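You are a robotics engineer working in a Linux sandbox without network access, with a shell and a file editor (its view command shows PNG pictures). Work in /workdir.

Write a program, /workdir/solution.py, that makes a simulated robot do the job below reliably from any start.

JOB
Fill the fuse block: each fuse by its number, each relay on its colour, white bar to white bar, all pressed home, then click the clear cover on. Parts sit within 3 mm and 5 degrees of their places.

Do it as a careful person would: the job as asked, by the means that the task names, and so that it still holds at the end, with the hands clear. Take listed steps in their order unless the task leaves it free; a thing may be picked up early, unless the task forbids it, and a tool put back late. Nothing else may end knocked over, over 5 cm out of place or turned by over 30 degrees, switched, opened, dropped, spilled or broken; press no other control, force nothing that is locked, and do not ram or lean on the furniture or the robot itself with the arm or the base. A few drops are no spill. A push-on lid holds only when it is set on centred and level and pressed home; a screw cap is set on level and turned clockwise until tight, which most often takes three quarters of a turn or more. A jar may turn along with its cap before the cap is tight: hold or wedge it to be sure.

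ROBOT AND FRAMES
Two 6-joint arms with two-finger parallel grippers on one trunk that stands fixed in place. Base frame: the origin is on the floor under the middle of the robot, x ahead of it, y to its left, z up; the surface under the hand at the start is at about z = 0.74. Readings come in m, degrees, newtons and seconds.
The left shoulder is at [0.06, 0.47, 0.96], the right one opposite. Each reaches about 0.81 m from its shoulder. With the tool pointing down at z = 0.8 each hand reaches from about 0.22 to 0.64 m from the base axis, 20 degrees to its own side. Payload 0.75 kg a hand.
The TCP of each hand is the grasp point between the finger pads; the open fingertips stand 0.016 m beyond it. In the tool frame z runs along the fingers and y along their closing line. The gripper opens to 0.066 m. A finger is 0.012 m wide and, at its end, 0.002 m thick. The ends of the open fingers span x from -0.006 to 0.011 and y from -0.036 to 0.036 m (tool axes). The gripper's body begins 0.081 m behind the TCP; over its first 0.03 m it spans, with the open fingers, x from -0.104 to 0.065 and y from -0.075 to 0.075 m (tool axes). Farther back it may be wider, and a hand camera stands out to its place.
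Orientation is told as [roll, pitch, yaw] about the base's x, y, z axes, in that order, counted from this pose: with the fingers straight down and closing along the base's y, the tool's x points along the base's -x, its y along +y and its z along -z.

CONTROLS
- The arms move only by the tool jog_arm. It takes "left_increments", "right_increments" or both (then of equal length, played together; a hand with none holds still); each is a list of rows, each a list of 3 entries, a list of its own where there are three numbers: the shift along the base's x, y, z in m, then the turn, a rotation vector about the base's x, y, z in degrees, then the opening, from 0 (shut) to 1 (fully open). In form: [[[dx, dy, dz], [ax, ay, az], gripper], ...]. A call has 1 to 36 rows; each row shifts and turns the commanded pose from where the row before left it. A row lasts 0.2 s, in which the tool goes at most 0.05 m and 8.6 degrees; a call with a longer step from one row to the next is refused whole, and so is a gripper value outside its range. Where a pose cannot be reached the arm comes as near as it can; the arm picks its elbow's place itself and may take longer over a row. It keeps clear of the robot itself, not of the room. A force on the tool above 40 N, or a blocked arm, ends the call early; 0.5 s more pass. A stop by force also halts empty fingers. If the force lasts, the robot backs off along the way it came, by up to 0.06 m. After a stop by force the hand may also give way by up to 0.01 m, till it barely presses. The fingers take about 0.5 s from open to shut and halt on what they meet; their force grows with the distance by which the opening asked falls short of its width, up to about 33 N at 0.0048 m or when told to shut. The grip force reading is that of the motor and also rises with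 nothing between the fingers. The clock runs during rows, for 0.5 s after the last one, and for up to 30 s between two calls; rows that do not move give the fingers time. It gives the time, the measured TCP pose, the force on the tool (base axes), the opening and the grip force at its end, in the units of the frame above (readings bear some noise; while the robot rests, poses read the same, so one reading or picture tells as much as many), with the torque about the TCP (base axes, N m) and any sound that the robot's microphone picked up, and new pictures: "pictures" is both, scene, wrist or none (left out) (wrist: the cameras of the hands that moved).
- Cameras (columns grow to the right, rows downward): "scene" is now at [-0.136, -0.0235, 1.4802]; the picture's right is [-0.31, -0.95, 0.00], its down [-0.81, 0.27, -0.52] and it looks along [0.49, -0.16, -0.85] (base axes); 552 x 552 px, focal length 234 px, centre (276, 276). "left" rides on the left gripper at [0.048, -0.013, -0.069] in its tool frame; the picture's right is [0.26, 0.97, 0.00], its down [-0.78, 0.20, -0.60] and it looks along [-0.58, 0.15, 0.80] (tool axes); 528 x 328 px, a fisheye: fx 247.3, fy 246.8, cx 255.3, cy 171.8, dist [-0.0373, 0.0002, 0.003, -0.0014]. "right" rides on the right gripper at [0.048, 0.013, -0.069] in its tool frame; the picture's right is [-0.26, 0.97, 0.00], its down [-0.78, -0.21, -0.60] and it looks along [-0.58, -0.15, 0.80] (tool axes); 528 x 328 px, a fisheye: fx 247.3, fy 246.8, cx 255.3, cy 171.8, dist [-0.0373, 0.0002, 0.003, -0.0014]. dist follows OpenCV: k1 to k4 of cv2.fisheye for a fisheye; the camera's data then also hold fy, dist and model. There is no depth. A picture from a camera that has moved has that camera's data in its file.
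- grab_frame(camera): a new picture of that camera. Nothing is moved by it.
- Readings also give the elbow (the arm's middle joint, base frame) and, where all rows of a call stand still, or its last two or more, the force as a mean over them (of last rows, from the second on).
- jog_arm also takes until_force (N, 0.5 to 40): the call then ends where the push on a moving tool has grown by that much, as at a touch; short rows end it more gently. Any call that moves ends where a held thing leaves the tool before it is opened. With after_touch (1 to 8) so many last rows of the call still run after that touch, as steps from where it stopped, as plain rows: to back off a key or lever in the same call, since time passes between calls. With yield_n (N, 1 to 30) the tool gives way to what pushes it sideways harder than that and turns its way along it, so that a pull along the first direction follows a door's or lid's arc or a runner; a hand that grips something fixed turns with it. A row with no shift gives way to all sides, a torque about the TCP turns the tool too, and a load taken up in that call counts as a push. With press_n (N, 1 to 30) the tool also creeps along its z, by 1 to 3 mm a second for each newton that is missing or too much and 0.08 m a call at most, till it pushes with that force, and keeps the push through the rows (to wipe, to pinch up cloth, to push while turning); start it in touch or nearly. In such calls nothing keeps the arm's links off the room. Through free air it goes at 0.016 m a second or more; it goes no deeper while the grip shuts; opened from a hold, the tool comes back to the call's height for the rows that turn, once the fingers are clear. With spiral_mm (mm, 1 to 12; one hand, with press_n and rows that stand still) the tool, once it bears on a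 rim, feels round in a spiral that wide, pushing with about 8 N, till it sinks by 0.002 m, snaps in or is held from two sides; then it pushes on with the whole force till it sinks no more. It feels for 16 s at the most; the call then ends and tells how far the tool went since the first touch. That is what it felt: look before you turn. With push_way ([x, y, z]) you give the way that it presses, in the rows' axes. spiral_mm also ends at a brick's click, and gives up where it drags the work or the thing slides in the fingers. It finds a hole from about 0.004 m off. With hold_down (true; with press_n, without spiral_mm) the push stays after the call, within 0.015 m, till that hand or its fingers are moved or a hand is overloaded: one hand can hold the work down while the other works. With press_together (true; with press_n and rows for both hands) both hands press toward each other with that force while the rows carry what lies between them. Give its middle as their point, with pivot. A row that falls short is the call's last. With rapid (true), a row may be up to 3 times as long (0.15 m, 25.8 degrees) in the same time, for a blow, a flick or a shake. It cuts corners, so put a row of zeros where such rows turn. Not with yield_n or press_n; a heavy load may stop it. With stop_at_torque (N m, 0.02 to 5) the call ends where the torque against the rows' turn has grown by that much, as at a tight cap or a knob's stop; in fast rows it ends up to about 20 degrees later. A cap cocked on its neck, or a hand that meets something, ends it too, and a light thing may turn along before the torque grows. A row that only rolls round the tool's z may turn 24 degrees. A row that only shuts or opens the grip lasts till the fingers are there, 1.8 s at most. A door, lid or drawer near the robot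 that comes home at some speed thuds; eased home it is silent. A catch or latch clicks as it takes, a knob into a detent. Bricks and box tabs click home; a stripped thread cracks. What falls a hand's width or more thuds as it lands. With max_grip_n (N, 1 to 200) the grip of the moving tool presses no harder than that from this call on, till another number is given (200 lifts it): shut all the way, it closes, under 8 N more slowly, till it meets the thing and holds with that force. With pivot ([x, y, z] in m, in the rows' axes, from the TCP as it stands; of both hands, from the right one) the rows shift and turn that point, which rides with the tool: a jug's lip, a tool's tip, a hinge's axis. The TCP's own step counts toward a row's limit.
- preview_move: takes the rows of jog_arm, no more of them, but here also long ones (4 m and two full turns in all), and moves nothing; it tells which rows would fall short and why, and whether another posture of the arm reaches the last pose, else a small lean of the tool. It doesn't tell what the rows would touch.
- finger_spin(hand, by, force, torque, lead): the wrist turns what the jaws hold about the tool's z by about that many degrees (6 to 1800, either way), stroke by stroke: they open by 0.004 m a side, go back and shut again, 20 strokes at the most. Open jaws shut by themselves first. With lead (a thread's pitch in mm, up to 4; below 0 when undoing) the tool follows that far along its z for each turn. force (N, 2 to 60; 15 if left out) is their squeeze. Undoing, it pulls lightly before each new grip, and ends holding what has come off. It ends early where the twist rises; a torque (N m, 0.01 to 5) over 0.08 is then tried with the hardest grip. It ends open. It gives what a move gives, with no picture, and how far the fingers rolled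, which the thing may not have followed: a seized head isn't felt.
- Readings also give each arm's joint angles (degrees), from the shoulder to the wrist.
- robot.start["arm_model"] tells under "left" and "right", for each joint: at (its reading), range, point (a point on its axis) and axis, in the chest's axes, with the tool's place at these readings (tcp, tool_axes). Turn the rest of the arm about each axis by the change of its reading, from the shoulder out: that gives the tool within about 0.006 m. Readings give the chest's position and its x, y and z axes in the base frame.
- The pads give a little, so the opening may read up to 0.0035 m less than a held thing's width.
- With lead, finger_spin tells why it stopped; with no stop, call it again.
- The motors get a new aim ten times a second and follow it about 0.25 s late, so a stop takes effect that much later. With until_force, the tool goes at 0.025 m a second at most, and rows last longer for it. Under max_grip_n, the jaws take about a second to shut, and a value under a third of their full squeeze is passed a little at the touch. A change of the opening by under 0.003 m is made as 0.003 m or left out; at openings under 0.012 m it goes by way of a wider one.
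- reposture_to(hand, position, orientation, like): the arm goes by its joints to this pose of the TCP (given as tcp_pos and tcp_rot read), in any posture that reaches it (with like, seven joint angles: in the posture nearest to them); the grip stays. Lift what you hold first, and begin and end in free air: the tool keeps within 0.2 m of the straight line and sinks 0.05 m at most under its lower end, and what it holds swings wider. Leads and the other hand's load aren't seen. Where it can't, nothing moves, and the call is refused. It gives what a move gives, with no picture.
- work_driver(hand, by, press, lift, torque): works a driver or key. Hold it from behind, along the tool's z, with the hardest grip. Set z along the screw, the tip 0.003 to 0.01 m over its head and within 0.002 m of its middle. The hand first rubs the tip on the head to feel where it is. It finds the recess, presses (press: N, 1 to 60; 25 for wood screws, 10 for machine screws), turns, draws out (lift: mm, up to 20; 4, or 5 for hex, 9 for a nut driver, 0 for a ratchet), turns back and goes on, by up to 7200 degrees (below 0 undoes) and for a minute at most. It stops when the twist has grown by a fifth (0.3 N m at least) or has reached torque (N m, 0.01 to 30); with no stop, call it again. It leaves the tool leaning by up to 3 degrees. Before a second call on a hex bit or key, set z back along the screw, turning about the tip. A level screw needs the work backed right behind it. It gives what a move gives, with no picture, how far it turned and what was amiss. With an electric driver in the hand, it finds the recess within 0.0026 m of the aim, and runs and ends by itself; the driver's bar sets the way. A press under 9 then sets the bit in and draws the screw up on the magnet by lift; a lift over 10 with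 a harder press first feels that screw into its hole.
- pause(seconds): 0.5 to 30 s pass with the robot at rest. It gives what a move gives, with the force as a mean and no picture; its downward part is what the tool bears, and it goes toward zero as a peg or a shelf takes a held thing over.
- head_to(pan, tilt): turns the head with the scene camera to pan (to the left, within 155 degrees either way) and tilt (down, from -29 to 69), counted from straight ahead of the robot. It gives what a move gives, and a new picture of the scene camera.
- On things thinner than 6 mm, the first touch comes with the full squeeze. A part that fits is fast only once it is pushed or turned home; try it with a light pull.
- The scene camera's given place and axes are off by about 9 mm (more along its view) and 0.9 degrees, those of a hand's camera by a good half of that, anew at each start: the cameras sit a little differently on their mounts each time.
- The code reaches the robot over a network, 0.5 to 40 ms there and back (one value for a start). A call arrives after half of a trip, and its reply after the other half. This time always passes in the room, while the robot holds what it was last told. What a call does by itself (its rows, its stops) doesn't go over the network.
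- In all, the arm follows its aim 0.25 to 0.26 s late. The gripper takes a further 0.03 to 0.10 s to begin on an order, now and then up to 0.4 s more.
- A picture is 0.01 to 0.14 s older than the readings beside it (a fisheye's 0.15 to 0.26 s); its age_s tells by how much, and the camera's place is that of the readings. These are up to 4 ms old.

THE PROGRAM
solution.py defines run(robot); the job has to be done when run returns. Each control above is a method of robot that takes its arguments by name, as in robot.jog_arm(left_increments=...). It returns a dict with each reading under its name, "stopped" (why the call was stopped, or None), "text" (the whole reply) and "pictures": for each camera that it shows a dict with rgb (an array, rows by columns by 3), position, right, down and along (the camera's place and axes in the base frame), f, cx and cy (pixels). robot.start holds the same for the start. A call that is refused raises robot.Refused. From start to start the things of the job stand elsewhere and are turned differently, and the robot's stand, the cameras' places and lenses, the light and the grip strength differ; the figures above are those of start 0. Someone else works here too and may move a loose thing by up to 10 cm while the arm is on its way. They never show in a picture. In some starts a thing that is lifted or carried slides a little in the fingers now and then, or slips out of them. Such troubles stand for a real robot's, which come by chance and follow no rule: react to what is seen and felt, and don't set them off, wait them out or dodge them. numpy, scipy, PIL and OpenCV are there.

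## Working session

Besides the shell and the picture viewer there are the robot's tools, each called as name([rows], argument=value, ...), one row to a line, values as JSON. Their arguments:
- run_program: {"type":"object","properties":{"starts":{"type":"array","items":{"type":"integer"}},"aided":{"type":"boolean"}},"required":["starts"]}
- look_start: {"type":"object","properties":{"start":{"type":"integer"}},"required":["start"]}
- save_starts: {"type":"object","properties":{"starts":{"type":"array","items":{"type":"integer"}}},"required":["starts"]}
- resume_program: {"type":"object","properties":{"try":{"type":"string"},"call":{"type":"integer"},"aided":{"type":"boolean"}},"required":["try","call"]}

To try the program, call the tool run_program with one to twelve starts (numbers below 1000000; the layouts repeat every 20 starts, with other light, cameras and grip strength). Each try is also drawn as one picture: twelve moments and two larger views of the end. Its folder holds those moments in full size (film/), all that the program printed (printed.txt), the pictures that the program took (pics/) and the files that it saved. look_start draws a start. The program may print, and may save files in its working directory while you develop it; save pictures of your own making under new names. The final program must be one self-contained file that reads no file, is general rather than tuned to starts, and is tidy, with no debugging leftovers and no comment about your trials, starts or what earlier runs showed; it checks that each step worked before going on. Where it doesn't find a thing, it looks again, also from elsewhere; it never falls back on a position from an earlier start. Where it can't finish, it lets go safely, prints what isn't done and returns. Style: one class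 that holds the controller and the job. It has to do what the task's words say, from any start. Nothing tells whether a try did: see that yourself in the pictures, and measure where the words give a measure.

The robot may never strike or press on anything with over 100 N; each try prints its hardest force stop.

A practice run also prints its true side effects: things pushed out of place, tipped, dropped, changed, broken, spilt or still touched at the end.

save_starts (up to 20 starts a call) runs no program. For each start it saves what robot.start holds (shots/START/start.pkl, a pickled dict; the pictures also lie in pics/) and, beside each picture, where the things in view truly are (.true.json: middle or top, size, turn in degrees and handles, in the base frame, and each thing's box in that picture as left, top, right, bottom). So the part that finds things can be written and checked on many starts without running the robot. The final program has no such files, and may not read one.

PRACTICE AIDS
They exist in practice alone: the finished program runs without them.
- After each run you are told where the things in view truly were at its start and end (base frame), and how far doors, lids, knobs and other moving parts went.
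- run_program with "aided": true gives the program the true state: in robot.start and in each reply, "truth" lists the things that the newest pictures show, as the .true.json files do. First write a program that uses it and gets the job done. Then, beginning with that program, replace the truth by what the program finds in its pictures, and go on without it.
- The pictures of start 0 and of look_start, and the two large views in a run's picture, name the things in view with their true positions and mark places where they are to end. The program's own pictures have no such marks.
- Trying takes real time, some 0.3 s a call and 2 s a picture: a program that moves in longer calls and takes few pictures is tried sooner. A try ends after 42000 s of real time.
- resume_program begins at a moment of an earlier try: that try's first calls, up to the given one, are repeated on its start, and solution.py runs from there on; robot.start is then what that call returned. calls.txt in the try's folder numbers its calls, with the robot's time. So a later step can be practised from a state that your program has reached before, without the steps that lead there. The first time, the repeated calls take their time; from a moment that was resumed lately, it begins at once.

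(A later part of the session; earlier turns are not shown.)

```bash
cd /workdir; cat src/3_vision.py
```

```text
# ------------------------------------------------------------------------------------------------------------ pictures

def make_view(picture, hand=None, width=None):
    eye = pose(squared_up(np.array([picture[k] for k in ('right', 'down', 'along')], float).T), picture['position'])
    rgb = np.ascontiguousarray(picture['rgb'])
    view = Record(hand=hand, rgb=rgb, eye=eye, maps={}, clear=np.ones(rgb.shape[:2], np.uint8),
                  focal=np.array([picture['f'], picture.get('fy', picture['f'])]),
                  centre=np.array([picture['cx'], picture['cy']]),
                  dist=picture['dist'] if picture.get('model') == 'fisheye' else None)
    if hand:
        view.q, view.width = joints(hand, eye @ inverse(camera_mount(hand))), width
        mask_fingers(view, camera_mount(hand))
    return view


def project(view, P):
    """The pixels of points given in the camera's frame."""
    radius = length(P[..., :2]) + 1e-12
    off_axis = np.minimum(np.arctan2(radius, P[..., 2]), 1.5)
    bent = np.tan(off_axis) if view.dist is None else off_axis * np.polyval([*view.dist[::-1], 1], off_axis ** 2)
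    return (P[..., :2] * (bent / radius)[..., None] * view.focal + view.centre).astype(np.float32)


def sight(view, points):
    return project(view, carry(inverse(view.eye), points))


def sample(image, pixels):
    flat = pixels.reshape(-1, 2).astype(np.float32)
    rows = np.concatenate([flat, np.zeros((-len(flat) % 256, 2), np.float32)]).reshape(-1, 256, 2)
    out = cv2.remap(image, rows, None, cv2.INTER_LINEAR).reshape(-1, *image.shape[2:])
    return out[:len(flat)].reshape(*pixels.shape[:-1], *image.shape[2:])


def mask_fingers(view, mount):
    """Marks as clear what lies within the lens' circle and beside the fingers."""
    view.clear[:] = 0
    cv2.circle(view.clear[2:-2], (int(view.centre[0]), int(view.centre[1])), 252, 1, -1)
    for depths in ((0, 20), (20, 40), (40, 60), (60, 85)):
        for side, points in zip((-1, 1), finger_points(view.width, depths)):
            if depths[0] >= 40:
                points = np.vstack([points, points + [.012, side * .008, 0]])
            hull = cv2.convexHull(np.round(project(view, carry(inverse(mount), points))).astype(np.int32))
            cv2.fillConvexPoly(view.clear, hull, 0)
            cv2.polylines(view.clear, [hull], True, 0, 7)


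def colour_cell(rgb):
    top = rgb.max(-1) + 12
    first, second = (((rgb[..., k] - rgb[..., k + 1]) / top * 63 + 64).astype(np.int32) for k in (0, 1))
    return (np.log(top / 12) * 5).astype(np.int32) * 128 ** 2 + first * 128 + second


def colour_density(rgb):
    """How a paint spreads over the colour cells under shade, gloss and grain."""
    shade, gloss = np.meshgrid(np.arange(-1.7, .55, .02), np.arange(0, 1, .02))
    weight = (np.exp(-(shade / .4) ** 2) + .25 * np.exp(-(shade / 1.3) ** 2)) * (np.exp(-gloss / .22) + .02)
    lit = np.maximum(np.add(rgb, 4) * np.exp(shade[..., None] * [.88, 1, 1.1]) - 4, 0)
    white = (gloss * np.exp(np.minimum(shade, 0)))[..., None] * [200, 196, 186]
    cells = colour_cell(np.minimum((lit ** 2.2 + white ** 2.2) ** (1 / 2.2), 255))
    layers = np.bincount(cells.ravel(), weight.ravel() / weight.sum(), 16 * 128 ** 2).astype(np.float32)
    return np.array([cv2.GaussianBlur(layer, (0, 0), blur) + .2 * cv2.GaussianBlur(layer, (0, 0), 2.5 * blur)
                     for layer, blur in zip(layers.reshape(16, 128, 128), 1.2 + 9 * np.exp(-np.arange(.5, 16) / 5))])


def colour_tables():
    paints = {name: np.mean([colour_density(c) for c in tones], 0) for name, tones in PAINT.items()}
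    paints['brown'] *= .6
    ground = sum(colour_density(c) * GROUND.count(c) for c in set(GROUND)) / len(GROUND)
    rest = ground + .1 * sum(paints.values()) + 3e-6
    return {name: (255 * d / (.9 * d + rest)).astype(np.uint8).ravel() for name, d in paints.items()}


COLOUR_TABLES = colour_tables()


def likeness(view, colour, pixels):
    """How likely the pixels are to show this paint, from 0 to 1."""
    if not view.maps:
        cells = colour_cell(cv2.GaussianBlur(view.rgb.astype(np.float32), (0, 0), .7))
        view.maps = {name: table[cells] for name, table in COLOUR_TABLES.items()}
    return sample(view.maps[colour], pixels) / np.float32(255)


def slopes(view, lines, span):
    """The change of colour over a span of samples along each line, against the line's brightness."""
    rgb = sample(view.rgb, lines).astype(np.float32)
    return length(rgb[..., span:, :] - rgb[..., :-span, :]) / (rgb.max((-1, -2))[..., None] + 25)


def across(view, R, p, edges, offsets, screens=()):
    """Lines of pixels across the edges of a body at several poses (R, p), running outward.

    With them go the number of faces that show at each edge, whether the line is in sight, and how far a small twist
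    of the body moves the edge along its line.
    """
    ray = edges.at - (view.eye[:3, 3] - p)[:, None] @ R
    faces = ((ray * edges.first).sum(-1) < 0).astype(int) + ((ray * edges.second).sum(-1) < 0)
    out = unit(np.cross(edges.along, ray))
    out *= np.where((out * (edges.first + edges.second)).sum(-1, keepdims=True) < 0, -1, 1)
    pixel, back = length(ray)[..., None] / view.focal[0], R.transpose(0, 2, 1)
    points = edges.at @ back + p[:, None]
    middle = sight(view, points)
    lines = middle[:, :, None] + (sight(view, points + out * pixel @ back) - middle)[:, :, None] * offsets[:, None]
    seen = sample(view.clear, lines) * ~hidden(points, view.eye[:3, 3], screens)[..., None]
    return Record(pixels=lines, faces=faces, seen=seen, ray=ray,
                  moves=np.concatenate([out, np.cross(edges.at, out)], -1) / pixel)


def peak_of(strength, offsets, reach):
    """The height and the place of the highest peak on each line, near ones preferred."""
    best = (strength * (1 - .4 * (offsets / reach) ** 2)).argmax(-1)[..., None]
    top = np.take_along_axis(strength, best, -1)
    near = np.maximum(strength - .45 * top, 0) * (np.abs(offsets - offsets[best]) < 2.1)
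    return top[..., 0], (near * offsets).sum(-1) / (near.sum(-1) + 1e-9)


def trace(view, T, edges, reach, screens, by_hue):
    """Finds edges of known colours near their places: their moves and offsets, and how many were in sight."""
    offsets = np.arange(-reach - 1.5, reach + 1.51, .5)
    lines = across(view, T[None, :3, :3], T[None, :3, 3], edges, offsets, screens)
    use = ((lines.faces[0] == 1) | (edges.first == edges.second).all(1)) & (lines.seen[0, :, len(offsets) // 2] > 0)
    if not use.any():
        return np.zeros((0, 6)), np.zeros(0), 0
    pixels, seen, step = lines.pixels[0, use], lines.seen[0, use], edges.step[use]
    aside = unit(pixels[:, -1:] - pixels[:, :1])[..., ::-1] * [1, -1]
    level = np.log(sum(sample(view.rgb, pixels + k * aside) / 3 for k in (-1, 0, 1)) + 15)
    change = level[:, :-4] - level[:, 4:]
    if by_hue:
        change -= change.mean(-1, keepdims=True)
    agreed = (change * unit(step)[:, None]).sum(-1)
    strength = (agreed - .7 * length(change - agreed[..., None] * unit(step)[:, None])) * seen[:, :-4] * seen[:, 4:]
    top, offset = peak_of(strength, offsets[2:-2], reach)
    found = (top > .16 * length(step)) & (np.abs(offset) < reach)
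    return lines.moves[0, use][found], offset[found], use.sum()


def flatten(view, frame, half, cell):
    """The picture as it falls on a square in the plane of a frame, indexed by x and y, and where it is clear."""
    steps = np.arange(-round(half / cell), round(half / cell) + 1) * cell
    points = carry(frame, lattice(steps, steps, [0])[:, :, 0])
    pixels = sight(view, points)
    smooth = cv2.GaussianBlur(view.rgb.astype(np.float32), (0, 0), .8)
    clear = sample(view.clear, pixels) * ~hidden(points, view.eye[:3, 3], [BASE_PLATE])
    return sample(smooth, pixels), clear.astype(np.float32)


def stencil(half, cell, rectangles, ground=0.):
    """A square picture, indexed by x and y, of rectangles (x, y, width, height in millimetres, value)."""
    count = 2 * round(half / cell) + 1
    fine = (np.arange(4 * count) + .5 - 2 * count) / 4 * cell / MM
    image = np.full((4 * count, 4 * count, *np.shape(ground)), ground, np.float32)
    for x, y, width, height, value in rectangles:
        image[np.ix_(np.abs(fine - x) < width / 2, np.abs(fine - y) < height / 2)] = value
    return cv2.resize(image, (count, count), interpolation=cv2.INTER_AREA)


def scan(layers, template, cell, yaws):
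    """The planar pose at which a template matches best; layers gives the picture to match for each yaw."""
    best, middle = (-np.inf, None), len(template) // 2
    for yaw in yaws:
        turned = cv2.warpAffine(template, cv2.getRotationMatrix2D((middle, middle), yaw, 1), template.shape[:2])
        match = sum(cv2.filter2D(np.ascontiguousarray(layer), -1, np.ascontiguousarray(kernel),
                                 borderType=cv2.BORDER_CONSTANT)
                    for layer, kernel in zip(np.atleast_3d(layers(yaw)).transpose(2, 0, 1),
                                             np.atleast_3d(turned).transpose(2, 0, 1)))
        if match.max() > best[0]:
            at = np.array(np.unravel_index(match.argmax(), match.shape)) - len(match) // 2
            best = match.max(), pose(spin(Z * yaw * DEG), [*at * cell, 0])
    return best[1]


def scan_board(views, guess, yaws):
    cell, total, count = 4 * MM, 0, .5
    for view in views:
        rgb, clear = flatten(view, guess, .56, cell)
        total = total + clear * np.clip((.45 - np.log((rgb[..., 0] + 6) / (rgb[..., 2] + 6))) / .4, -1, 1)
        count = count + clear
    racks = [(*rack.pose[:2, 3] / MM, *rack.half[:2] * 2 / MM, -1.5) for rack in RACKS]
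    template = stencil(.4, cell, [(0, 0, 740, 250, -1), (0, 0, 688, 198, 1), (110, 0, 440, 150, .4), *racks])
    return guess @ scan(lambda yaw: total / count, template, cell, yaws)


def scan_block(views, guess, half):
    """Finds the block by the pattern on its top and by the strip of labels on its foot."""
    def contrast(rgb):
        top = np.log(rgb.max(-1) + 15)
        layers = np.dstack([top, top - np.log(rgb.min(-1) + 15)])
        return np.clip(cv2.GaussianBlur(layers, (0, 0), .6) - cv2.GaussianBlur(layers, (0, 0), 3), -.25, .25)

    cell, some_colour, layers = 2 * MM, (160, 110, 70), []
    for level in (0, LABEL_LEVEL * MM):
        flat = [flatten(view, guess @ shift(level * Z), half, cell) for view in views]
        count = sum(clear for _, clear in flat)[..., None] + 1
        layers.append(sum(contrast(rgb) * clear[..., None] for rgb, clear in flat) / count)
    top = [(*row[:4], row[5]) for row in block_pattern([some_colour] * len(SOCKETS))]
    foot = [(0, LABELS[0][1], 180, 18, BAR_WHITE)] + [(*label, some_colour) for label in LABELS]
    template = np.dstack([contrast(stencil(.12, cell, pattern, BLOCK_GREY)) for pattern in (top, foot)])
    layers = np.dstack(layers)
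    return guess @ scan(lambda yaw: layers, template, cell, range(0, 360, 3))


def scan_cover(views, guess, half):
    cell, total, count = 2 * MM, 0, 1
    for view in views:
        rgb, clear = flatten(view, guess, half, cell)
        dx, dy = (cv2.Sobel(np.log(rgb + 15), cv2.CV_32F, *order) for order in ((0, 1), (1, 0)))
        grain = ((dx + 1j * dy) ** 2).sum(-1)
        clear = cv2.erode(clear, np.ones((3, 3)))
        total, count = total + clear * grain / (np.abs(grain) + .15), count + clear
    template = stencil(.11, cell, [(x, 0, 4, 85, 1) for x in (-93.5, 93.5)]
                       + [(0, y, 180, 4, -1) for y in (-45.5, 45.5)] + [(0, 0, 60, 30, -.25)])
    layers = total / count
    return guess @ scan(lambda yaw: (layers * np.exp(-2j * yaw * DEG)).real.astype(np.float32), template, cell,
                        range(0, 180, 2))


def read_colours(views, block):
    """The colour that each socket asks for, by its marks and its label against the block's own grey."""
    def tint(rgb, grey):
        step = np.log(np.add(rgb, 15.) / np.add(grey, 15.))
        return step - step.mean(-1, keepdims=True)

    def seen(view, places):
        points = carry(block, np.array(places) * MM)
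        pixels, open_to_view = sight(view, points), ~hidden(points, view.eye[:3, 3], moved(block, BLOCK[1:]))
        return sample(view.rgb, pixels)[sample(view.clear, pixels) * open_to_view > 0]

    colours = []
    for k, (kind, x, y) in enumerate(SOCKETS):
        marks = [(a, b + t * h, 0) for a, b, _, h, _ in socket_marks(kind, x, y) for t in (-.3, -.1, .1, .3)]
        marks += [(a + s * 11, b + t, LABEL_LEVEL) for a, b, *_ in LABELS[k:k + 1] for s in (-1, 1) for t in range(-5, 6)]
        plain = [(x + s * 11, y + t, 0) for s in (-1, 1) for t in (-10, -7, 7, 10)]
        tints = [row for view in views if len(seen(view, plain)) > 2
                 for row in tint(seen(view, marks), np.median(seen(view, plain), 0))]
        if len(tints) < 12:
            raise RuntimeError('the colours on the block cannot be read')
        known = tint(list(MARKS[kind].values()), BLOCK_GREY)
        shown, known = (t / (length(t)[..., None] + .1) for t in (np.mean(tints, 0), known))
        colours.append(list(MARKS[kind])[length(known - shown).argmin()])
    return colours
```

```bash
cd /workdir; cat src/4_parts.py
```

```text
# ------------------------------------------------------------------------------------------------------ fitting bodies

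def stiffness(ups, sideways, upward, tilt, yaw):
    """How firmly bodies keep to their poses, from the upward way in each one's frame and spreads in mm and degrees."""
    up, out = ups[:, :, None] * ups[:, None], np.zeros((len(ups), 6, 6))
    out[:, :3, :3] = (np.eye(3) - up) / (sideways * MM) ** 2 + up / (upward * MM) ** 2
    out[:, 3:, 3:] = (np.eye(3) - up) / (tilt * DEG) ** 2 + up / (yaw * DEG) ** 2
    return out


def fit(views, R, p, firm, reaches, measure):
    """Moves each pose (R, p) till its edges lie where measure finds them in the views; gives poses and scores."""
    total = np.zeros((len(R), 6, 1))
    for reach in reaches:
        H, b, score, count = firm.copy(), -firm @ total, 0, 5
        for view in views:
            moves, offset, weight, merit, seen = measure(view, R, p, reach)
            weighed = (moves * weight[..., None]).transpose(0, 2, 1)
            H, b = H + weighed @ moves, b + weighed @ offset[..., None]
            near = (.18 / length(p - view.eye[:3, 3])) ** 2
            score, count = score + near * merit.sum(1), count + near * seen.sum(1)
        step = np.linalg.solve(H, b)
        total += step
        R, p = R @ Rotation.from_rotvec(step[:, 3:, 0]).as_matrix(), p + (R @ step[:, :3])[..., 0]
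    return R, p, score / count


def by_outline(part, screens):
    """A measure for fit: where the part's paint ends."""
    def measure(view, R, p, reach):
        lines = across(view, R, p, SHAPE[part.kind].outline, np.linspace(-.9, .9, 8) * reach, screens)
        paint, seen = likeness(view, part.colour, lines.pixels), (lines.faces == 1) * lines.seen.min(-1)
        if part.kind == 'relay':
            paint = np.maximum(paint, .6 * likeness(view, 'grey', lines.pixels) * (np.arange(8) < 5))
        filled = np.maximum.accumulate(paint[..., ::-1], -1).mean(-1) + np.minimum.accumulate(paint, -1).mean(-1)
        weight = np.clip(paint[..., :3].max(-1) - paint[..., 5:].min(-1), 0, 1) + .025 * reach
        merit = paint[..., :3].mean(-1) - paint[..., 5:].mean(-1)
        return lines.moves, 1.25 * (filled - 1) * reach, seen * weight / 2, seen * merit, seen
    return measure


def by_edges(edges, colour, screens):
    """A measure for fit: where the picture changes most, favouring places that have the paint on their inner side."""
    def measure(view, R, p, reach):
        offsets = np.arange(-reach - 1.5, reach + 1.51, .5)
        lines = across(view, R, p, edges, offsets, screens)
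        strength, seen = slopes(view, lines.pixels, 4), (lines.faces > 0) * lines.seen.min(-1)
        if colour:
            paint = likeness(view, colour, lines.pixels)
            inner, outer = paint[..., :-4], paint[..., 4:]
            strength *= .35 + .65 * np.where(lines.faces[..., None] == 1, np.clip(inner - outer + .4, 0, 1),
                                             np.maximum(inner, outer))
        top, offset = peak_of(strength, offsets[2:-2], reach + .5)
        weight = seen * np.minimum(top / .14, 1) / (1 + (offset / (.55 * reach)) ** 2) ** 2
        return lines.moves, offset, weight, weight, seen
    return measure


def pin_score(views, part, R, p, screens):
    """How well edges, and for a relay brass, show where the pins would be."""
    shape, score, count = SHAPE[part.kind], 0, 0
    for view in views:
        lines = across(view, R, p, shape.pin_edges, np.linspace(-2, 2, 9), screens)
        seen = lines.seen[..., 4] * ~behind(shape.pin_edges.at, shape.pin_edges.at - lines.ray, shape.half + 1.5 * MM)
        near = (.18 / length(p - view.eye[:3, 3])) ** 2
        merit = np.minimum(slopes(view, lines.pixels, 3).max(-1) / .2, 1) - .5
        if part.kind == 'relay':
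            merit += .7 * (likeness(view, 'brass', lines.pixels[:, :, :4]).max(-1) - .35)
        score, count = score + near * (seen * merit).mean(1), count + near
    return score / count


def bar_score(views, R, p, screens=()):
    """How clearly a relay's top steps from pale to dark where the inner edge of its white bar would be."""
    strips, score, count = lattice(np.linspace(-9, 9, 7), np.arange(-11.25, -3, 1.5), [12.5])[:, :, 0] * MM, 0, 1
    for view in views:
        ray, points = view.eye[:3, 3] - p, strips @ R.transpose(0, 2, 1)[:, None] + p[:, None, None]
        pixels, facing = sight(view, points), np.clip(((unit(ray) * R[:, :, 2]).sum(1) - .35) * 4, 0, 1)
        seen = (sample(view.clear, pixels) * ~hidden(points, view.eye[:3, 3], screens)).mean((1, 2))
        pale, weight = np.log(sample(view.rgb, pixels).mean(-1) + 10), (.18 / length(ray)) ** 2 * facing * seen ** 4
        steps = np.minimum(pale[..., :2], pale[..., 1:3]) - np.maximum(pale[..., 3:5], pale[..., 4:])
        step = np.percentile(steps, 20, axis=1).max(1)
        score, count = score + weight * (np.clip(step / .2, -.3, 1) - .25), count + weight
    return score / count


def bar_evidence(views, T):
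    """For each quarter turn of a relay's pose, how well its white bar shows where it then belongs."""
    ways = T @ QUARTER_TURNS
    return sum(bar_score([view], ways[:, :3, :3], ways[:, :3, 3]) for view in views)


def spill(views, part, T):
    """How much the views agree that the paint goes on beside a part, as it does on a larger thing."""
    sides = np.array([side for side in (X, -X, Y, -Y, Z, -Z) if abs(T[2, :3] @ side) < .6])
    points = carry(T, sides * (SHAPE[part.kind].half + 8 * MM))
    paint = [np.where(sample(v.clear, sight(v, points)), likeness(v, part.colour, sight(v, points)), 1) for v in views]
    return np.min(paint, 0).max()


def best_views(views, point, most):
    """The nearest views that show a point well, from directions that differ."""
    around = point + CORNERS * 15 * MM
    gain = np.array([(sample(v.clear, sight(v, around)) * ~hidden(around, v.eye[:3, 3], [BASE_PLATE])).mean() ** 3
                     / length(point - v.eye[:3, 3]) ** 2 for v in views])
    ways, chosen = unit(np.array([v.eye[:3, 3] - point for v in views])), []
    while len(chosen) < most and gain.max() > 3:
        k = gain.argmax()
        chosen.append(views[k])
        gain *= 1 - .6 * np.clip(ways @ ways[k], 0, 1) ** 20
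        gain[k] = 0
    return chosen


def painted_spots(views, grid, colours):
    """For each colour, the points of a grid at which the views agree on a small patch of it, best first."""
    totals, count = {colour: 0 for colour in colours}, .2
    for view in views:
        pixels = sight(view, grid)
        weight = sample(view.clear, pixels) * ~hidden(grid, view.eye[:3, 3], [BASE_PLATE])
        weight = weight / (length(grid - view.eye[:3, 3]) / .2) ** 3
        count = count + weight
        for colour in colours:
            totals[colour] = totals[colour] + weight * likeness(view, colour, pixels)
    spots = {}
    for colour, total in totals.items():
        fill = (total / count) ** 2
        score = ndimage.gaussian_filter(fill, (1.2, 1.2, 0)) - ndimage.uniform_filter(fill, (15, 15, 1))
        best = score.max(2)
        peaks = np.argwhere((best == ndimage.maximum_filter(best, 7)) & (best > .06))
        spots[colour] = [grid[i, j, score[i, j].argmax()] for i, j in sorted(peaks, key=lambda ij: -best[tuple(ij)])]
    return spots


def sharpen(views, part, R, p, firm, screens):
    """Fits nearly right poses of a part to its edges; gives them with their scores."""
    R, p, sharp = fit(views, R, p, firm, (3, 2.5, 2, 1.5, 1.5), by_edges(SHAPE[part.kind].edges, part.colour, screens))
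    return R, p, .6 * sharp + .6 * fit(views, R, p, firm, (3.5,), by_outline(part, screens))[2]


def refit(views, part, T, axis, spreads, screens):
    """A part's pose near T and its score; the spreads are those of stiffness, with an axis in place of upward."""
    R = np.array([spin(axis * turn * spreads[3] * DEG) @ T[:3, :3] for turn in (0, 0, -2, 2)])
    p, firm, ray = np.tile(T[:3, 3], (4, 1)), stiffness(axis @ R, *spreads), (T[:3, 3] - views[0].eye[:3, 3]) @ R
    flat = firm + stiffness(unit(ray), 100, .2, .5, 100)
    reach = 3 * spreads[0] * MM * views[0].focal[0] / length(ray[0]) + 3
    R[1:], p[1:], _ = fit(views, R[1:], p[1:], flat[1:], np.geomspace(reach, 4, 5), by_outline(part, screens))
    R, p, score = sharpen(views, part, R, p, firm, screens)
    k = np.argmax(score + [.09, .04, 0, 0])
    return pose(R[k], p[k]), score[k]


def fit_part(views, part, point, board, solids):
    """The likeliest pose of a part near a point, with its score and its lead over other ways to point its pins."""
    shape, relay, floor = SHAPE[part.kind], part.kind == 'relay', moved(board, [TABLE, BOARD])
    near = [b for b in solids if gap(point, [b]) < .06] + [BASE_PLATE]
    outline = by_outline(part, near)

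    def sharpened(R, p, firm, bonus):
        R, p, score = sharpen(views, part, R, p, firm, near)
        return R, p, score + bonus

    found = []
    for x, y in RACK_PLACES[part.kind]:
        T = board @ shift([x * MM, y * MM, .0135 + shape.half[2]])
        if length(T[:3, 3] - point) < .02:
            found.append(sharpened(T[None, :3, :3], T[None, :3, 3], stiffness(Z[None], .5, .2, .2, 1), .1))
    level = [(0, 0)] if relay else [(0, 0), (0, 90), (90, 0)]
    leaning = [(45, 0), (0, 45)] if relay else [(0, 45), (0, -45), (45, 90), (-45, 90)]
    for tilts, spread, bonus in ((level, .3, .04), (level + leaning, 40, 0)):
        R = np.array([spin(Z * yaw * DEG) @ spin(X * a * DEG) @ spin(Y * b * DEG) for a, b in tilts
                      for yaw in (range(0, 90, 18 if bonus else 30) if relay else range(0, 180, 30))])
        R, p, score = fit(views, R, np.tile(point, (len(R), 1)), stiffness(R[:, 2], 20, 10, spread, 60), (12, 10, 8, 6, 5),
                          outline)
        R, p = (a[np.argsort(-score)[:3]] for a in (R, p))
        if relay:
            R = (R[:, None] @ [np.eye(3), spin(X * 90 * DEG), spin(Y * 90 * DEG)]).reshape(-1, 3, 3)
            p = p.repeat(3, 0)
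        firm = stiffness(R[:, 2], 10, 10, spread, 30)
        found.append(sharpened(*fit(views, R, p, firm, (5, 4, 3), outline)[:2], firm, bonus))
    R, p, score = map(np.concatenate, zip(*found))
    turns = [spin(Z * a * DEG) @ spin(X * b * DEG) for b in (0, 180) for a in range(0, 360, 90 if relay else 360)]
    R, p, score = (R[:, None] @ turns).reshape(-1, 3, 3), p.repeat(len(turns), 0), score.repeat(len(turns))
    body, pins = (e.at @ R.transpose(0, 2, 1) + p[:, None] for e in (shape.edges, shape.pin_edges))
    rest = np.minimum(gap(body, floor + near).min(1), gap(pins, floor).min(1))
    score = score - np.clip(30 * np.abs(rest) - .06, 0, .3) - .3 * (R[:, 2, 2] < -.8) * (gap(body, floor).min(1) > .008)
    score = score + .7 * pin_score(views, part, R, p, near) + (.35 * bar_score(views, R, p, near) if relay else 0)
    k = score.argmax()
    settle = rest[k] if np.abs(R[k, 2]).max() > np.cos(2 * DEG) and abs(rest[k]) < 3 * MM else 0
    T = pose(R[k], p[k] - settle * Z)
    lead = score[k] - score[R[:, :, 2] @ R[k, :, 2] < .7].max()
    return T, score[k] - (.4 * spill(views, part, T) if T[2, 2] < .99 else 0), lead


# -------------------------------------------------------------------------------------------------------------- grasps

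MOST_LEAN = 36 * DEG  # of the tool from upright, so that the gripper's body stays off the table


def grasp_list(kind):
    """Ways to take a part: the tool's pose in the part's frame, slanted about the closing line and rolled across it.

    A grasp from the top serves the right hand to insert the part; one from the side serves the left to hand it over.
    A fuse that lies hemmed in can also be pinched between its top and the end of a pin.
    """
    shape, out = SHAPE[kind], []
    lines = [(s * axis, -Z, np.zeros(3), 0) for axis in (X, Y) for s in (-1, 1)]
    if kind == 'fuse':
        lines += [(s * Z, X, np.array([0, y * MM, -shape.pin_length / 2]), 3) for s in (-1, 1) for _, y, _ in shape.pins]
    for closing, straight, middle, cost in lines:
        size = np.ptp(shape.points @ closing)
        for slant, roll, deep in lattice(range(-175, 181, 5), (0, -15, 15), (3, 0, -3, -6)).reshape(-1, 3):
            approach = spin(closing * slant * DEG) @ straight
            bite, skew = shape.half @ np.abs(approach) + deep * MM, size / 2 * abs(roll) * DEG
            if cost and (deep < 3 or abs(approach[0]) < .9) or bite - skew < 7 * MM or approach[2] == -1 and deep > 0:
                continue
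            tool = gripping(approach, closing, middle + approach * deep * MM)
            serves = 'right' if approach[2] == -1 else 'left' if tool[2, 0] > .9999 and size > .02 else None
            out.append(Record(tool=pose(spin(tool[:3, 0] * roll * DEG)) @ tool, size=size, serves=serves, roll=roll,
                              bite=bite + skew, cost=cost + abs(roll) / 5 + max(0, 13 - (bite - skew) / MM) / 2))
    return out


GRASPS = {kind: grasp_list(kind) for kind in SHAPE}
DIRECT_GRASPS = {(kind, hand): [g for g in GRASPS[kind] if g.serves == hand] for kind in SHAPE for hand in SIDE}


def between_pads(hold, points):
    """A thing's pose in the tool frame once the pads have squared and centred it."""
    axis = hold[:3, np.abs(hold[1, :3]).argmax()]
    axis = axis * np.sign(axis[1])
    T = pose(spin(unit(np.cross(axis, Y)) * angle(axis, Y)) @ hold[:3, :3], hold[:3, 3])
    return shift(-Y * (carry(T, points)[:, 1].min() + carry(T, points)[:, 1].max()) / 2) @ T


def topples(kind, hold, anyhow=False):
    """For a part in the hand: each turn about its z that makes x a face to lie on, and how far it falls to lie so."""
    for turn in QUARTER_TURNS[::1 if kind == 'relay' else 2]:
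        fall = max(0, angle((hold @ turn)[:3, 0], Z) - MOST_LEAN)
        if fall < (90 if anyhow else 27 if kind == 'relay' else 58) * DEG:
            yield turn, fall
```

```bash
cd /workdir; cat src/5_control.py
```

```text
# ------------------------------------------------------------------------------------------------------------- the job

SAFE_LEVEL = .835  # nothing on or near the board reaches this high
HOVER = .05  # how far before a grasp the hand lines up
LAST_LOOK = shift([-.012, 0, -.055])  # where it stops to look before that
DRAG_WIDTH = .007
PARKED = {'left': pose(spin(Z * -30 * DEG) @ DOWN, (.29, .36, .97)),
          'right': pose(spin(Z * 15 * DEG) @ DOWN, (.31, -.40, .97))}
# A part is handed over with its top turned up and toward the right arm, and its x toward the left hand's fingertips.
ACROSS = unit(np.array([.12, 1, 0]))
MEETING = pose(np.c_[-unit(Z + ACROSS), np.cross(ACROSS, Z), unit(Z - ACROSS)], (.33, 0, .87))
FROM_THE_TOP = gripping(-Z, -X, np.zeros(3))
# Swings of the joints: a spiral of the fingertips that grows to a millimetre, and a twisting to and fro.
SPIRAL = np.array([(.2 + .8 * t) * MM / .22 * np.array([0, 0, 0, np.cos(8 * np.pi * t), np.sin(8 * np.pi * t), 0])
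                   for t in np.arange(1, 33) / 32])
WIGGLE = np.array([[0, 0, 0, 0, 0, turn * DEG] for turn in (-8, -8, 0, 8, 8, 0) * 5])
MOST_STEPS, MOST_SETBACKS = 150, 12
ARM_SPREAD = np.r_[np.array([1, 1.5, 1.5, 2, 2.5, 2.5]) * DEG, [4 * MM] * 3, [.6 * DEG] * 3]
VIEW_SPREAD = np.diag(np.r_[[.35 * MM] * 3, [.12 * DEG] * 3] ** 2)

# Looks as (x, y on the board in mm, side of the camera round the board's z, slant, distance), in degrees and mm.
SURVEY = {'right': [(0, 0, -90, 20, 230), (-20, 10, -10, 35, 190), (0, 10, 70, 20, 210), (170, 0, -130, 25, 240),
                    (-160, -20, -90, 25, 210), (-150, 90, -30, 35, 210), (-130, 110, 50, 25, 210)],
          'left': [(-170, 0, -90, 20, 230), (-200, 80, -150, 35, 210), (-270, -30, 150, 25, 210),
                   (-290, 60, -90, 25, 220), (-340, 70, 170, 35, 210), (-390, -30, -60, 15, 220),
                   (-400, 70, -100, 30, 220), (-390, 10, 70, 30, 210)]}
BLOCK_LOOKS = [(0, 0, -90, 25, 200), (-30, 0, 0, 40, 180), (0, 10, 80, 30, 200), (30, 0, -160, 35, 180)]
COVER_LOOKS = [(0, 0, side, 25, 250) for side in (-90, -170, 10, 80)]
WIDE_SURVEY = {'right': [(x, y, side, 25, 240) for x in (-200, -70, 70, 220) for y, side in ((-60, 0), (170, -80))],
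               'left': [(x, y, side, 25, 240) for x in (-560, -470, -340, -220) for y, side in ((-50, 180), (150, -90))]}


class FuseBlockJob:
    """Drives the two arms and does the job. A step that fails raises RuntimeError with the reason."""

    def __init__(self, robot):
        self.robot, self.reply = robot, robot.start
        self.aim = {hand: self.told(hand) for hand in SIDE}
        self.grip = {hand: 1. for hand in SIDE}
        self.bias = {hand: np.zeros(6) for hand in SIDE}  # learnt part of the gap between the joints' aims and angles
        self.offset = {hand: np.zeros(6) for hand in SIDE}  # true joint angles less their readings
        self.mount = {hand: camera_mount(hand) for hand in SIDE}
        self.place = {'board': None, 'block': None}
        self.doubt = np.diag(np.r_[ARM_SPREAD, ARM_SPREAD, np.ones(12)] ** 2)  # of offsets, mounts and places
        self.edges = {'board': BOARD_EDGES, 'block': block_edges([None] * len(SOCKETS))}
        self.parts, self.bad_places = [], []
        self.held = {hand: None for hand in SIDE}
        self.surveyed = self.covered = False
        self.setbacks = 0

    # ------------------------------------------------------------------------------------------------------- the arms

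    def told(self, hand):
        turn = Rotation.from_euler('xyz', self.reply[hand + '_tcp_rot'], degrees=True).as_matrix()
        return pose(turn @ DOWN, self.reply[hand + '_tcp_pos'])

    def solve(self, hand, T):
        """The joint angles for a pose, or for the nearest one toward the shoulder."""
        inward = unit((shoulder(hand) - T[:3, 3] + .2 * T[:3, 2]))
        for back in np.arange(0, .05, .001):
            q = joints(hand, shift(inward * back) @ T)
            if q is not None:
                return q
        raise RuntimeError(f'the {hand} arm does not reach there')

    def leeway(self, hand, T, points):
        """How far the joints stay from their ends at a tool pose; below zero if some points meet the robot's base."""
        q = joints(hand, T)
        if q is None:
            return -1
        both = np.array([q, q - self.offset[hand]])
        if gap(carry(T, points), [BASE_PLATE]).min() < .008 \
                or gap(carry(forward(hand, both[1]), points), [BASE_GUARD]).min() < 0:
            return -1
        return min((both - JOINT_RANGE[0]).min(), (JOINT_RANGE[1] - both).min(), (q[2] - 25 * DEG) / 2)

    def angles(self, hand):
        return self.solve(hand, self.told(hand))

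    def tool(self, hand):
        return forward(hand, self.angles(hand) + self.offset[hand])

    def width(self, hand):
        return self.reply[hand + '_grip_width']

    def reposture(self, hand, T):
        """Goes to a pose in free air, which also makes the arm's aim known."""
        turn = Rotation.from_matrix(T[:3, :3] @ DOWN).as_euler('xyz', degrees=True)
        self.reply = self.robot.reposture_to(hand=hand, position=T[:3, 3].tolist(), orientation=turn.tolist())
        self.aim[hand] = self.told(hand) if self.reply['stopped'] else T

    def send(self, hand, aims, still=0, pictures='none'):
        """Plays the rows that lead through some aims; gives the reason of a stop, or None."""
        rows = []
        for T in aims:
            step, turn = T[:3, 3] - self.aim[hand][:3, 3], rotvec(T[:3, :3] @ self.aim[hand][:3, :3].T) / DEG
            count = int(max(length(step) / .049, length(turn) / 8.5)) + 1
            rows += [[(step / count).tolist(), (turn / count).tolist(), self.grip[hand]]] * count
            self.aim[hand] = T
        rows += [[[0, 0, 0], [0, 0, 0], self.grip[hand]]] * still
        for k in range(0, len(rows), 36):
            self.reply = self.robot.jog_arm(**{hand + '_increments': rows[k:k + 36]}, pictures=pictures)
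            if 'out of reach' in self.reply['text']:
                self.aim[hand] = self.told(hand)
                raise RuntimeError(f'the {hand} arm does not reach there')
            if self.reply['stopped']:
                self.aim[hand] = self.told(hand)
                return self.reply['stopped']
        return None

    def lead(self, hand, q, way):
        """The aim that brings the joints to q against gravity and their friction, when they move this way."""
        T, screws = chain(hand, q)
        lever = (screws[:3] + np.cross(screws[3:].T, T[:3, 3] - .1 * T[:3, 2]).T)[2]
        sag = np.array([.05, 2.55 * lever[1], 1.85 * lever[2], 0, .05, 0])
        friction = np.array([.27, 1.6 * abs(lever[1]), .45, .15, .13, .22])
        return forward(hand, q + self.bias[hand] + (sag + friction * np.clip(way, -1, 1)) * DEG)

    def learn(self, hand, goal, moved_joints):
        self.bias[hand] += .4 * moved_joints * np.clip(goal - self.angles(hand), -.6 * DEG, .6 * DEG)

    def through(self, hand, poses):
        """Sends the tool through true poses; gives the reason of a stop, or None."""
        path = [self.angles(hand)] + [self.solve(hand, T) - self.offset[hand] for T in poses]
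        ways = [(q - path[max(k - 5, 0)]) / (.1 * DEG) for k, q in enumerate(path)]
        stop = self.send(hand, [self.lead(hand, q, way) for q, way in zip(path[1:], ways[1:])])
        self.learn(hand, path[-1], (np.abs(ways[-1]) > 1) & (not stop))
        return stop

    def glide(self, hand, T, step=.01):
        """Moves the tool along a straight line."""
        start = self.tool(hand)
        way, turn = T[:3, 3] - start[:3, 3], rotvec(T[:3, :3] @ start[:3, :3].T)
        count = int(max(length(way) / step, length(turn) / (6 * DEG))) + 1
        self.through(hand, [pose(spin(turn * t) @ start[:3, :3], start[:3, 3] + way * t)
                            for t in np.arange(1, count + 1) / count])

    def feed(self, hand, T, way):
        """Moves the tool to a pose in short steps along a way, till something stops it; gives how much is left."""
        def left():
            return (T[:3, 3] - self.tool(hand)[:3, 3]) @ way

        for back in np.linspace(left(), 0, int(abs(left()) / (4.5 * MM)) + 2)[1:]:
            for _ in range(2):
                self.glide(hand, shift(-back * way) @ T)
                if left() < back + (3 if back else 1.5) * MM:
                    break
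            else:
                break
        return left()

    def bulk(self, hand):
        """Points on the hand and on what it holds, in the tool frame."""
        held, points = self.held[hand], hand_points(OPEN * self.grip[hand])
        return np.vstack([points, carry(held.hold, held.points)]) if held else points

    def lift_to_safety(self, hand, T):
        """The pose above T at which the hand and what it holds clear everything."""
        return shift(Z * max(0, SAFE_LEVEL - carry(T, self.bulk(hand))[:, 2].min())) @ T

    def travel(self, hand, T):
        """Moves the tool up, over everything and down to a pose."""
        start, end = self.lift_to_safety(hand, self.tool(hand)), self.lift_to_safety(hand, T)
        first, last = self.solve(hand, start), self.solve(hand, end)
        count = int(max(np.abs(last - first).max() / (7.5 * DEG), length(end[:3, 3] - start[:3, 3]) / .035)) + 1
        path = [start]
        for t in np.arange(1, count + 1) / count:
            over = forward(hand, first + (last - first) * t)
            over[2, 3] = start[2, 3] + (end[2, 3] - start[2, 3]) * t
            path.append(self.lift_to_safety(hand, over))
        if end[2, 3] > T[2, 3] + .005:
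            path += [end] + [shift(Z * (end[2, 3] - T[2, 3]) * t) @ T for t in (.6, .25, 0)]
        stop = self.through(hand, path + [T])
        if stop or length(self.tool(hand)[:3, 3] - T[:3, 3]) > .025:
            raise RuntimeError(f'the {hand} arm did not get through: {stop}')

    def settle(self, hand, T, within):
        """Works the joints through their friction till the tool stands at a pose."""
        goal = self.solve(hand, T) - self.offset[hand]
        for _ in range(5):
            off = untwist(inverse(T) @ self.tool(hand))
            if length(off[:3] * [1, 1, .5]) < within and length(off[3:]) < DEG:
                return
            wrong = goal - self.angles(hand)
            moving = np.abs(wrong) > np.array([.07, .07, .07, .2, .15, .3]) * DEG
            aim = np.where(moving, self.solve(hand, self.lead(hand, goal, np.sign(wrong))),
                           self.solve(hand, self.aim[hand]))
            stop = self.send(hand, [forward(hand, aim)])
            if stop:
                raise RuntimeError(f'the {hand} arm was stopped: {stop}')
            self.learn(hand, goal, moving)

    def fingers(self, hand, width):
        self.grip[hand] = min(1., width / OPEN)
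        self.send(hand, [], still=1)

    def park(self, hand):
        if length(self.tool(hand)[:3, 3] - PARKED[hand][:3, 3]) > .04:
            self.travel(hand, PARKED[hand])

    # --------------------------------------------------------------------------------------------------------- seeing

    def look(self, hand):
        """A view from a hand's camera, taken at rest."""
        for _ in range(4):
            before = self.told(hand)
            self.send(hand, [], still=1, pictures='wrist')
            change = untwist(inverse(before) @ self.told(hand))
            if length(change[:3]) < 1.5 * MM and length(change[3:]) < .5 * DEG:
                break
        view = make_view(self.reply['pictures'][hand], hand, self.width(hand))
        view.q = self.angles(hand) if view.q is None else view.q
        self.update_eye(view)
        return view

    def update_eye(self, view):
        view.eye = forward(view.hand, view.q + self.offset[view.hand]) @ self.mount[view.hand]
        mask_fingers(view, self.mount[view.hand])

    def floor(self):
        return moved(self.place['board'], [TABLE, BOARD])

    def solids(self, without=None):
        """The boxes of all that stands on the table."""
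        boxes = moved(self.place['board'], RACKS)
        if self.place['block'] is not None:
            boxes += moved(self.place['block'], BLOCK)
        for part in self.parts:
            if part is not without and part.seated:
                boxes += moved(self.socket(part), SHAPE[part.kind].boxes[:1])
            elif part is not without and part.pose is not None:
                boxes += moved(part.pose, SHAPE[part.kind].boxes)
        return boxes

    def socket(self, part):
        _, x, y = SOCKETS[part.number]
        return self.place['block'] @ shift([x * MM, y * MM, SHAPE[part.kind].half[2] + .2 * MM])

    def viewpoint(self, hand, target, side, slant, distance):
        """The tool pose that shows a target above the fingertips from one side; None if the arm cannot go there."""
        R = spin(Z * (side - 180) * DEG) @ spin(Y * (28 - slant) * DEG) @ DOWN
        lens = self.mount[hand][:3, 3]
        T = pose(R, target - R @ (lens + unit(TIP - lens) * distance))
        points = carry(T, self.bulk(hand))
        free = points[:, 2].min() > .795 and gap(points, self.solids() + [BASE_PLATE]).min() > .018 \
            and gap(points, moved(self.place['board'], [BEYOND])).min() > 0
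        return T if free and self.leeway(hand, T, self.bulk(hand)) > 6 * DEG else None

    def sweep(self, looks, about=np.zeros(3)):
        """Takes each of the looks, or the nearest that the arm can take, at places counted from a point on the board.

        After each setback they are taken from a somewhat different side.
        """
        views, board = [], self.place['board']
        yaw = np.arctan2(board[1, 0], board[0, 0]) / DEG + (0, 20, -20)[self.setbacks % 3]
        changes = sorted(((turn, lean, back) for turn in range(-75, 76, 15) for lean in (-10, 0, 10, 20, 30)
                          for back in (0, 30, 60)), key=lambda c: abs(c[0]) / 15 + abs(c[1]) / 7 + c[2] / 25)
        for hand, rows in looks.items():
            self.park(OTHER[hand])
            self.grip[hand] = 0. if self.held[hand] else 1.
            for x, y, side, slant, distance in rows:
                target = carry(board, about + [x * MM, y * MM, .01])
                poses = (self.viewpoint(hand, target, yaw + side + turn, slant + lean, (distance + back) * MM)
                         for turn, lean, back in changes)
                T = next((T for T in poses if T is not None), None)
                if T is not None and self.attempt(self.travel, hand, T):
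                    views.append(self.look(hand))
        return views

    def loosen(self, name, sideways, upward, yaw):
        """Allows that the board or the block has moved by so many millimetres and degrees."""
        k = 24 + 6 * list(self.place).index(name)
        self.doubt[k:k + 6, k:k + 6] += np.diag(np.r_[np.array([sideways, sideways, upward]) * MM, 0, 0, yaw * DEG] ** 2)

    def guess(self, name, T, sideways, yaw):
        """Starts the place of the board or the block anew."""
        k = 24 + 6 * list(self.place).index(name)
        self.place[name], self.doubt[k:k + 6], self.doubt[:, k:k + 6] = T, 0, 0
        self.doubt[k + 3, k + 3] = self.doubt[k + 4, k + 4] = (.05 * DEG) ** 2
        self.loosen(name, sideways, .2, yaw)

    def calibrate(self, views, names, reaches, keep=True):
        """Fits the arms' offsets, the cameras' mounts and the things' places to the edges in some views.

        Gives for each thing the share of its edges in sight that were found.
        """
        prior, total = np.linalg.inv(self.doubt), np.zeros(36)
        screens = [BASE_PLATE] + self.solids()[len(RACKS):]
        for reach in reaches:
            H, b, tally = prior.copy(), -prior @ total, {name: np.array([0, 30]) for name in names}
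            for view, name in ((view, name) for view in views for name in names):
                back = inverse(self.place[name])
                if name == 'block' and length(carry(back, view.eye[:3, 3])) > .3:
                    continue
                holding = self.held[view.hand]
                boxes = moved(view.eye @ inverse(self.mount[view.hand]) @ holding.hold, holding.boxes) if holding else []
                moves, offset, count = trace(view, self.place[name], self.edges[name], reach, screens + boxes,
                                             name == 'board')
                tally[name] += (np.abs(offset) < 1.2).sum(), count
                if len(offset) < 15:
                    continue
                weight = 1 / (1 + (offset / (.35 * reach)) ** 2) ** 2 / (.5 * reach) ** 2
                firm, from_camera = moves.T @ (moves * weight[:, None]), adjoint(back @ view.eye)
                soft = np.linalg.inv(np.eye(6) + firm @ from_camera @ VIEW_SPREAD @ from_camera.T)
                A, k, j = np.zeros((6, 36)), 12 * list(SIDE).index(view.hand), 24 + 6 * list(self.place).index(name)
                A[:, k:k + 6] = -adjoint(back) @ chain(view.hand, view.q + self.offset[view.hand])[1]
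                A[:, k + 6:k + 12], A[:, j:j + 6] = -from_camera, np.eye(6)
                H, b = H + A.T @ soft @ firm @ A, b + A.T @ soft @ moves.T @ (weight * offset)
            step = np.linalg.solve(H, b)
            total += step
            for hand, change in zip(SIDE, step[:24].reshape(2, 12)):
                self.offset[hand], self.mount[hand] = self.offset[hand] + change[:6], self.mount[hand] @ twist(change[6:])
            for name, change in zip(self.place, step[24:].reshape(2, 6)):
                if self.place[name] is not None:
                    self.place[name] = self.place[name] @ twist(change)
            for view in views:
                self.update_eye(view)
        if keep:
            self.doubt = np.linalg.inv(H)
        return {name: found / count for name, (found, count) in tally.items()}

    def survey(self):
        """Finds the board, the block and the parts, and calibrates the arms on the way."""
        for hand in SIDE:
            self.park(hand)
        scene = make_view(self.robot.head_to(pan=-15, tilt=55)['pictures']['scene'])
        before = inverse(self.place['board']) @ self.place['block'] if self.parts else None
        self.place['board'] = scan_board([scene], pose(spin(Z * -90 * DEG), (.35, -.15, BOARD_LEVEL)), range(-30, 31, 2))
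        views = self.sweep(SURVEY)
        self.guess('board', scan_board(views, self.place['board'], range(-4, 5)), 20, 3)
        if self.calibrate(views, ['board'], (26, 22, 18, 14, 10, 7, 5, 4, 3), keep=False)['board'] < .3:
            raise RuntimeError('the work board is not found')
        above = self.place['board'] @ shift(Z * BLOCK_HEIGHT)
        near = [view for view in views if view.hand == 'right' and length(view.eye[:3, 3] - above[:3, 3]) < .35]
        for T in ([] if before is None else [self.place['board'] @ before]) + [None]:
            self.guess('block', scan_block(near, above, .26) if T is None else T, 3, 2)
            if self.calibrate(views, ['board', 'block'], (5, 4, 3), keep=False)['block'] > .45:
                break
        if not self.parts:
            colours = read_colours(near, self.place['block'])
            self.edges['block'] = block_edges([MARKS[kind][colour] for (kind, _, _), colour in zip(SOCKETS, colours)])
            self.parts = [Record(number=k, kind=SOCKETS[k][0], colour=colour, name=f'{colour} {SOCKETS[k][0]}',
                                 pose=None, lead=0, seated=False, checked=False, decoys=[], failed=[])
                          for k, colour in enumerate(colours)]
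        if self.calibrate(views, ['board', 'block'], (3, 2, 2))['block'] < .25:
            raise RuntimeError('the fuse block is not found')
        loose = [part for part in self.parts[::-1]
                 if not part.seated and not any(held and held.part is part for held in self.held.values())]
        self.find_parts(views, loose)
        missing = [part for part in loose if part.pose is None]
        if missing:
            self.find_parts(views + self.sweep(WIDE_SURVEY), missing)
        self.surveyed = True

    def find_parts(self, views, missing, around=None):
        """Looks in some views for parts: all over the bench, or round one point."""
        levels = [-5, 4, 14, 24, 33, 44]
        grid = lattice(np.arange(-620, 340, 4), np.arange(-125, 250, 4), levels) * MM
        if around is not None:
            grid = lattice(*[np.arange(-132, 133, 4)] * 2, levels) * MM
            grid += carry(inverse(self.place['board']), around) * [1, 1, 0]
        spots = painted_spots(views, carry(self.place['board'], grid), {part.colour for part in missing})
        for part in missing:
            part.pose = None
        for part in missing:
            solids, best, tried = self.solids(part), .55, 0
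            for point in sorted(spots[part.colour], key=lambda p: around is not None and length(p - around) > .02):
                chosen = best_views(views, point, 6)
                if len(chosen) < 2 or gap(point, solids[len(RACKS):]) < 1 * MM:
                    continue
                T, score, lead = fit_part(chosen, part, point, self.place['board'], solids)
                score -= .3 * any(length(T[:3, 3] - p) < .015 for p in part.decoys)
                if score > best and gap(T[:3, 3], solids) > 2 * MM:
                    best, part.pose, part.lead = score, T, lead
                tried += 1
                if tried == 8 or best > .8:
                    break
```

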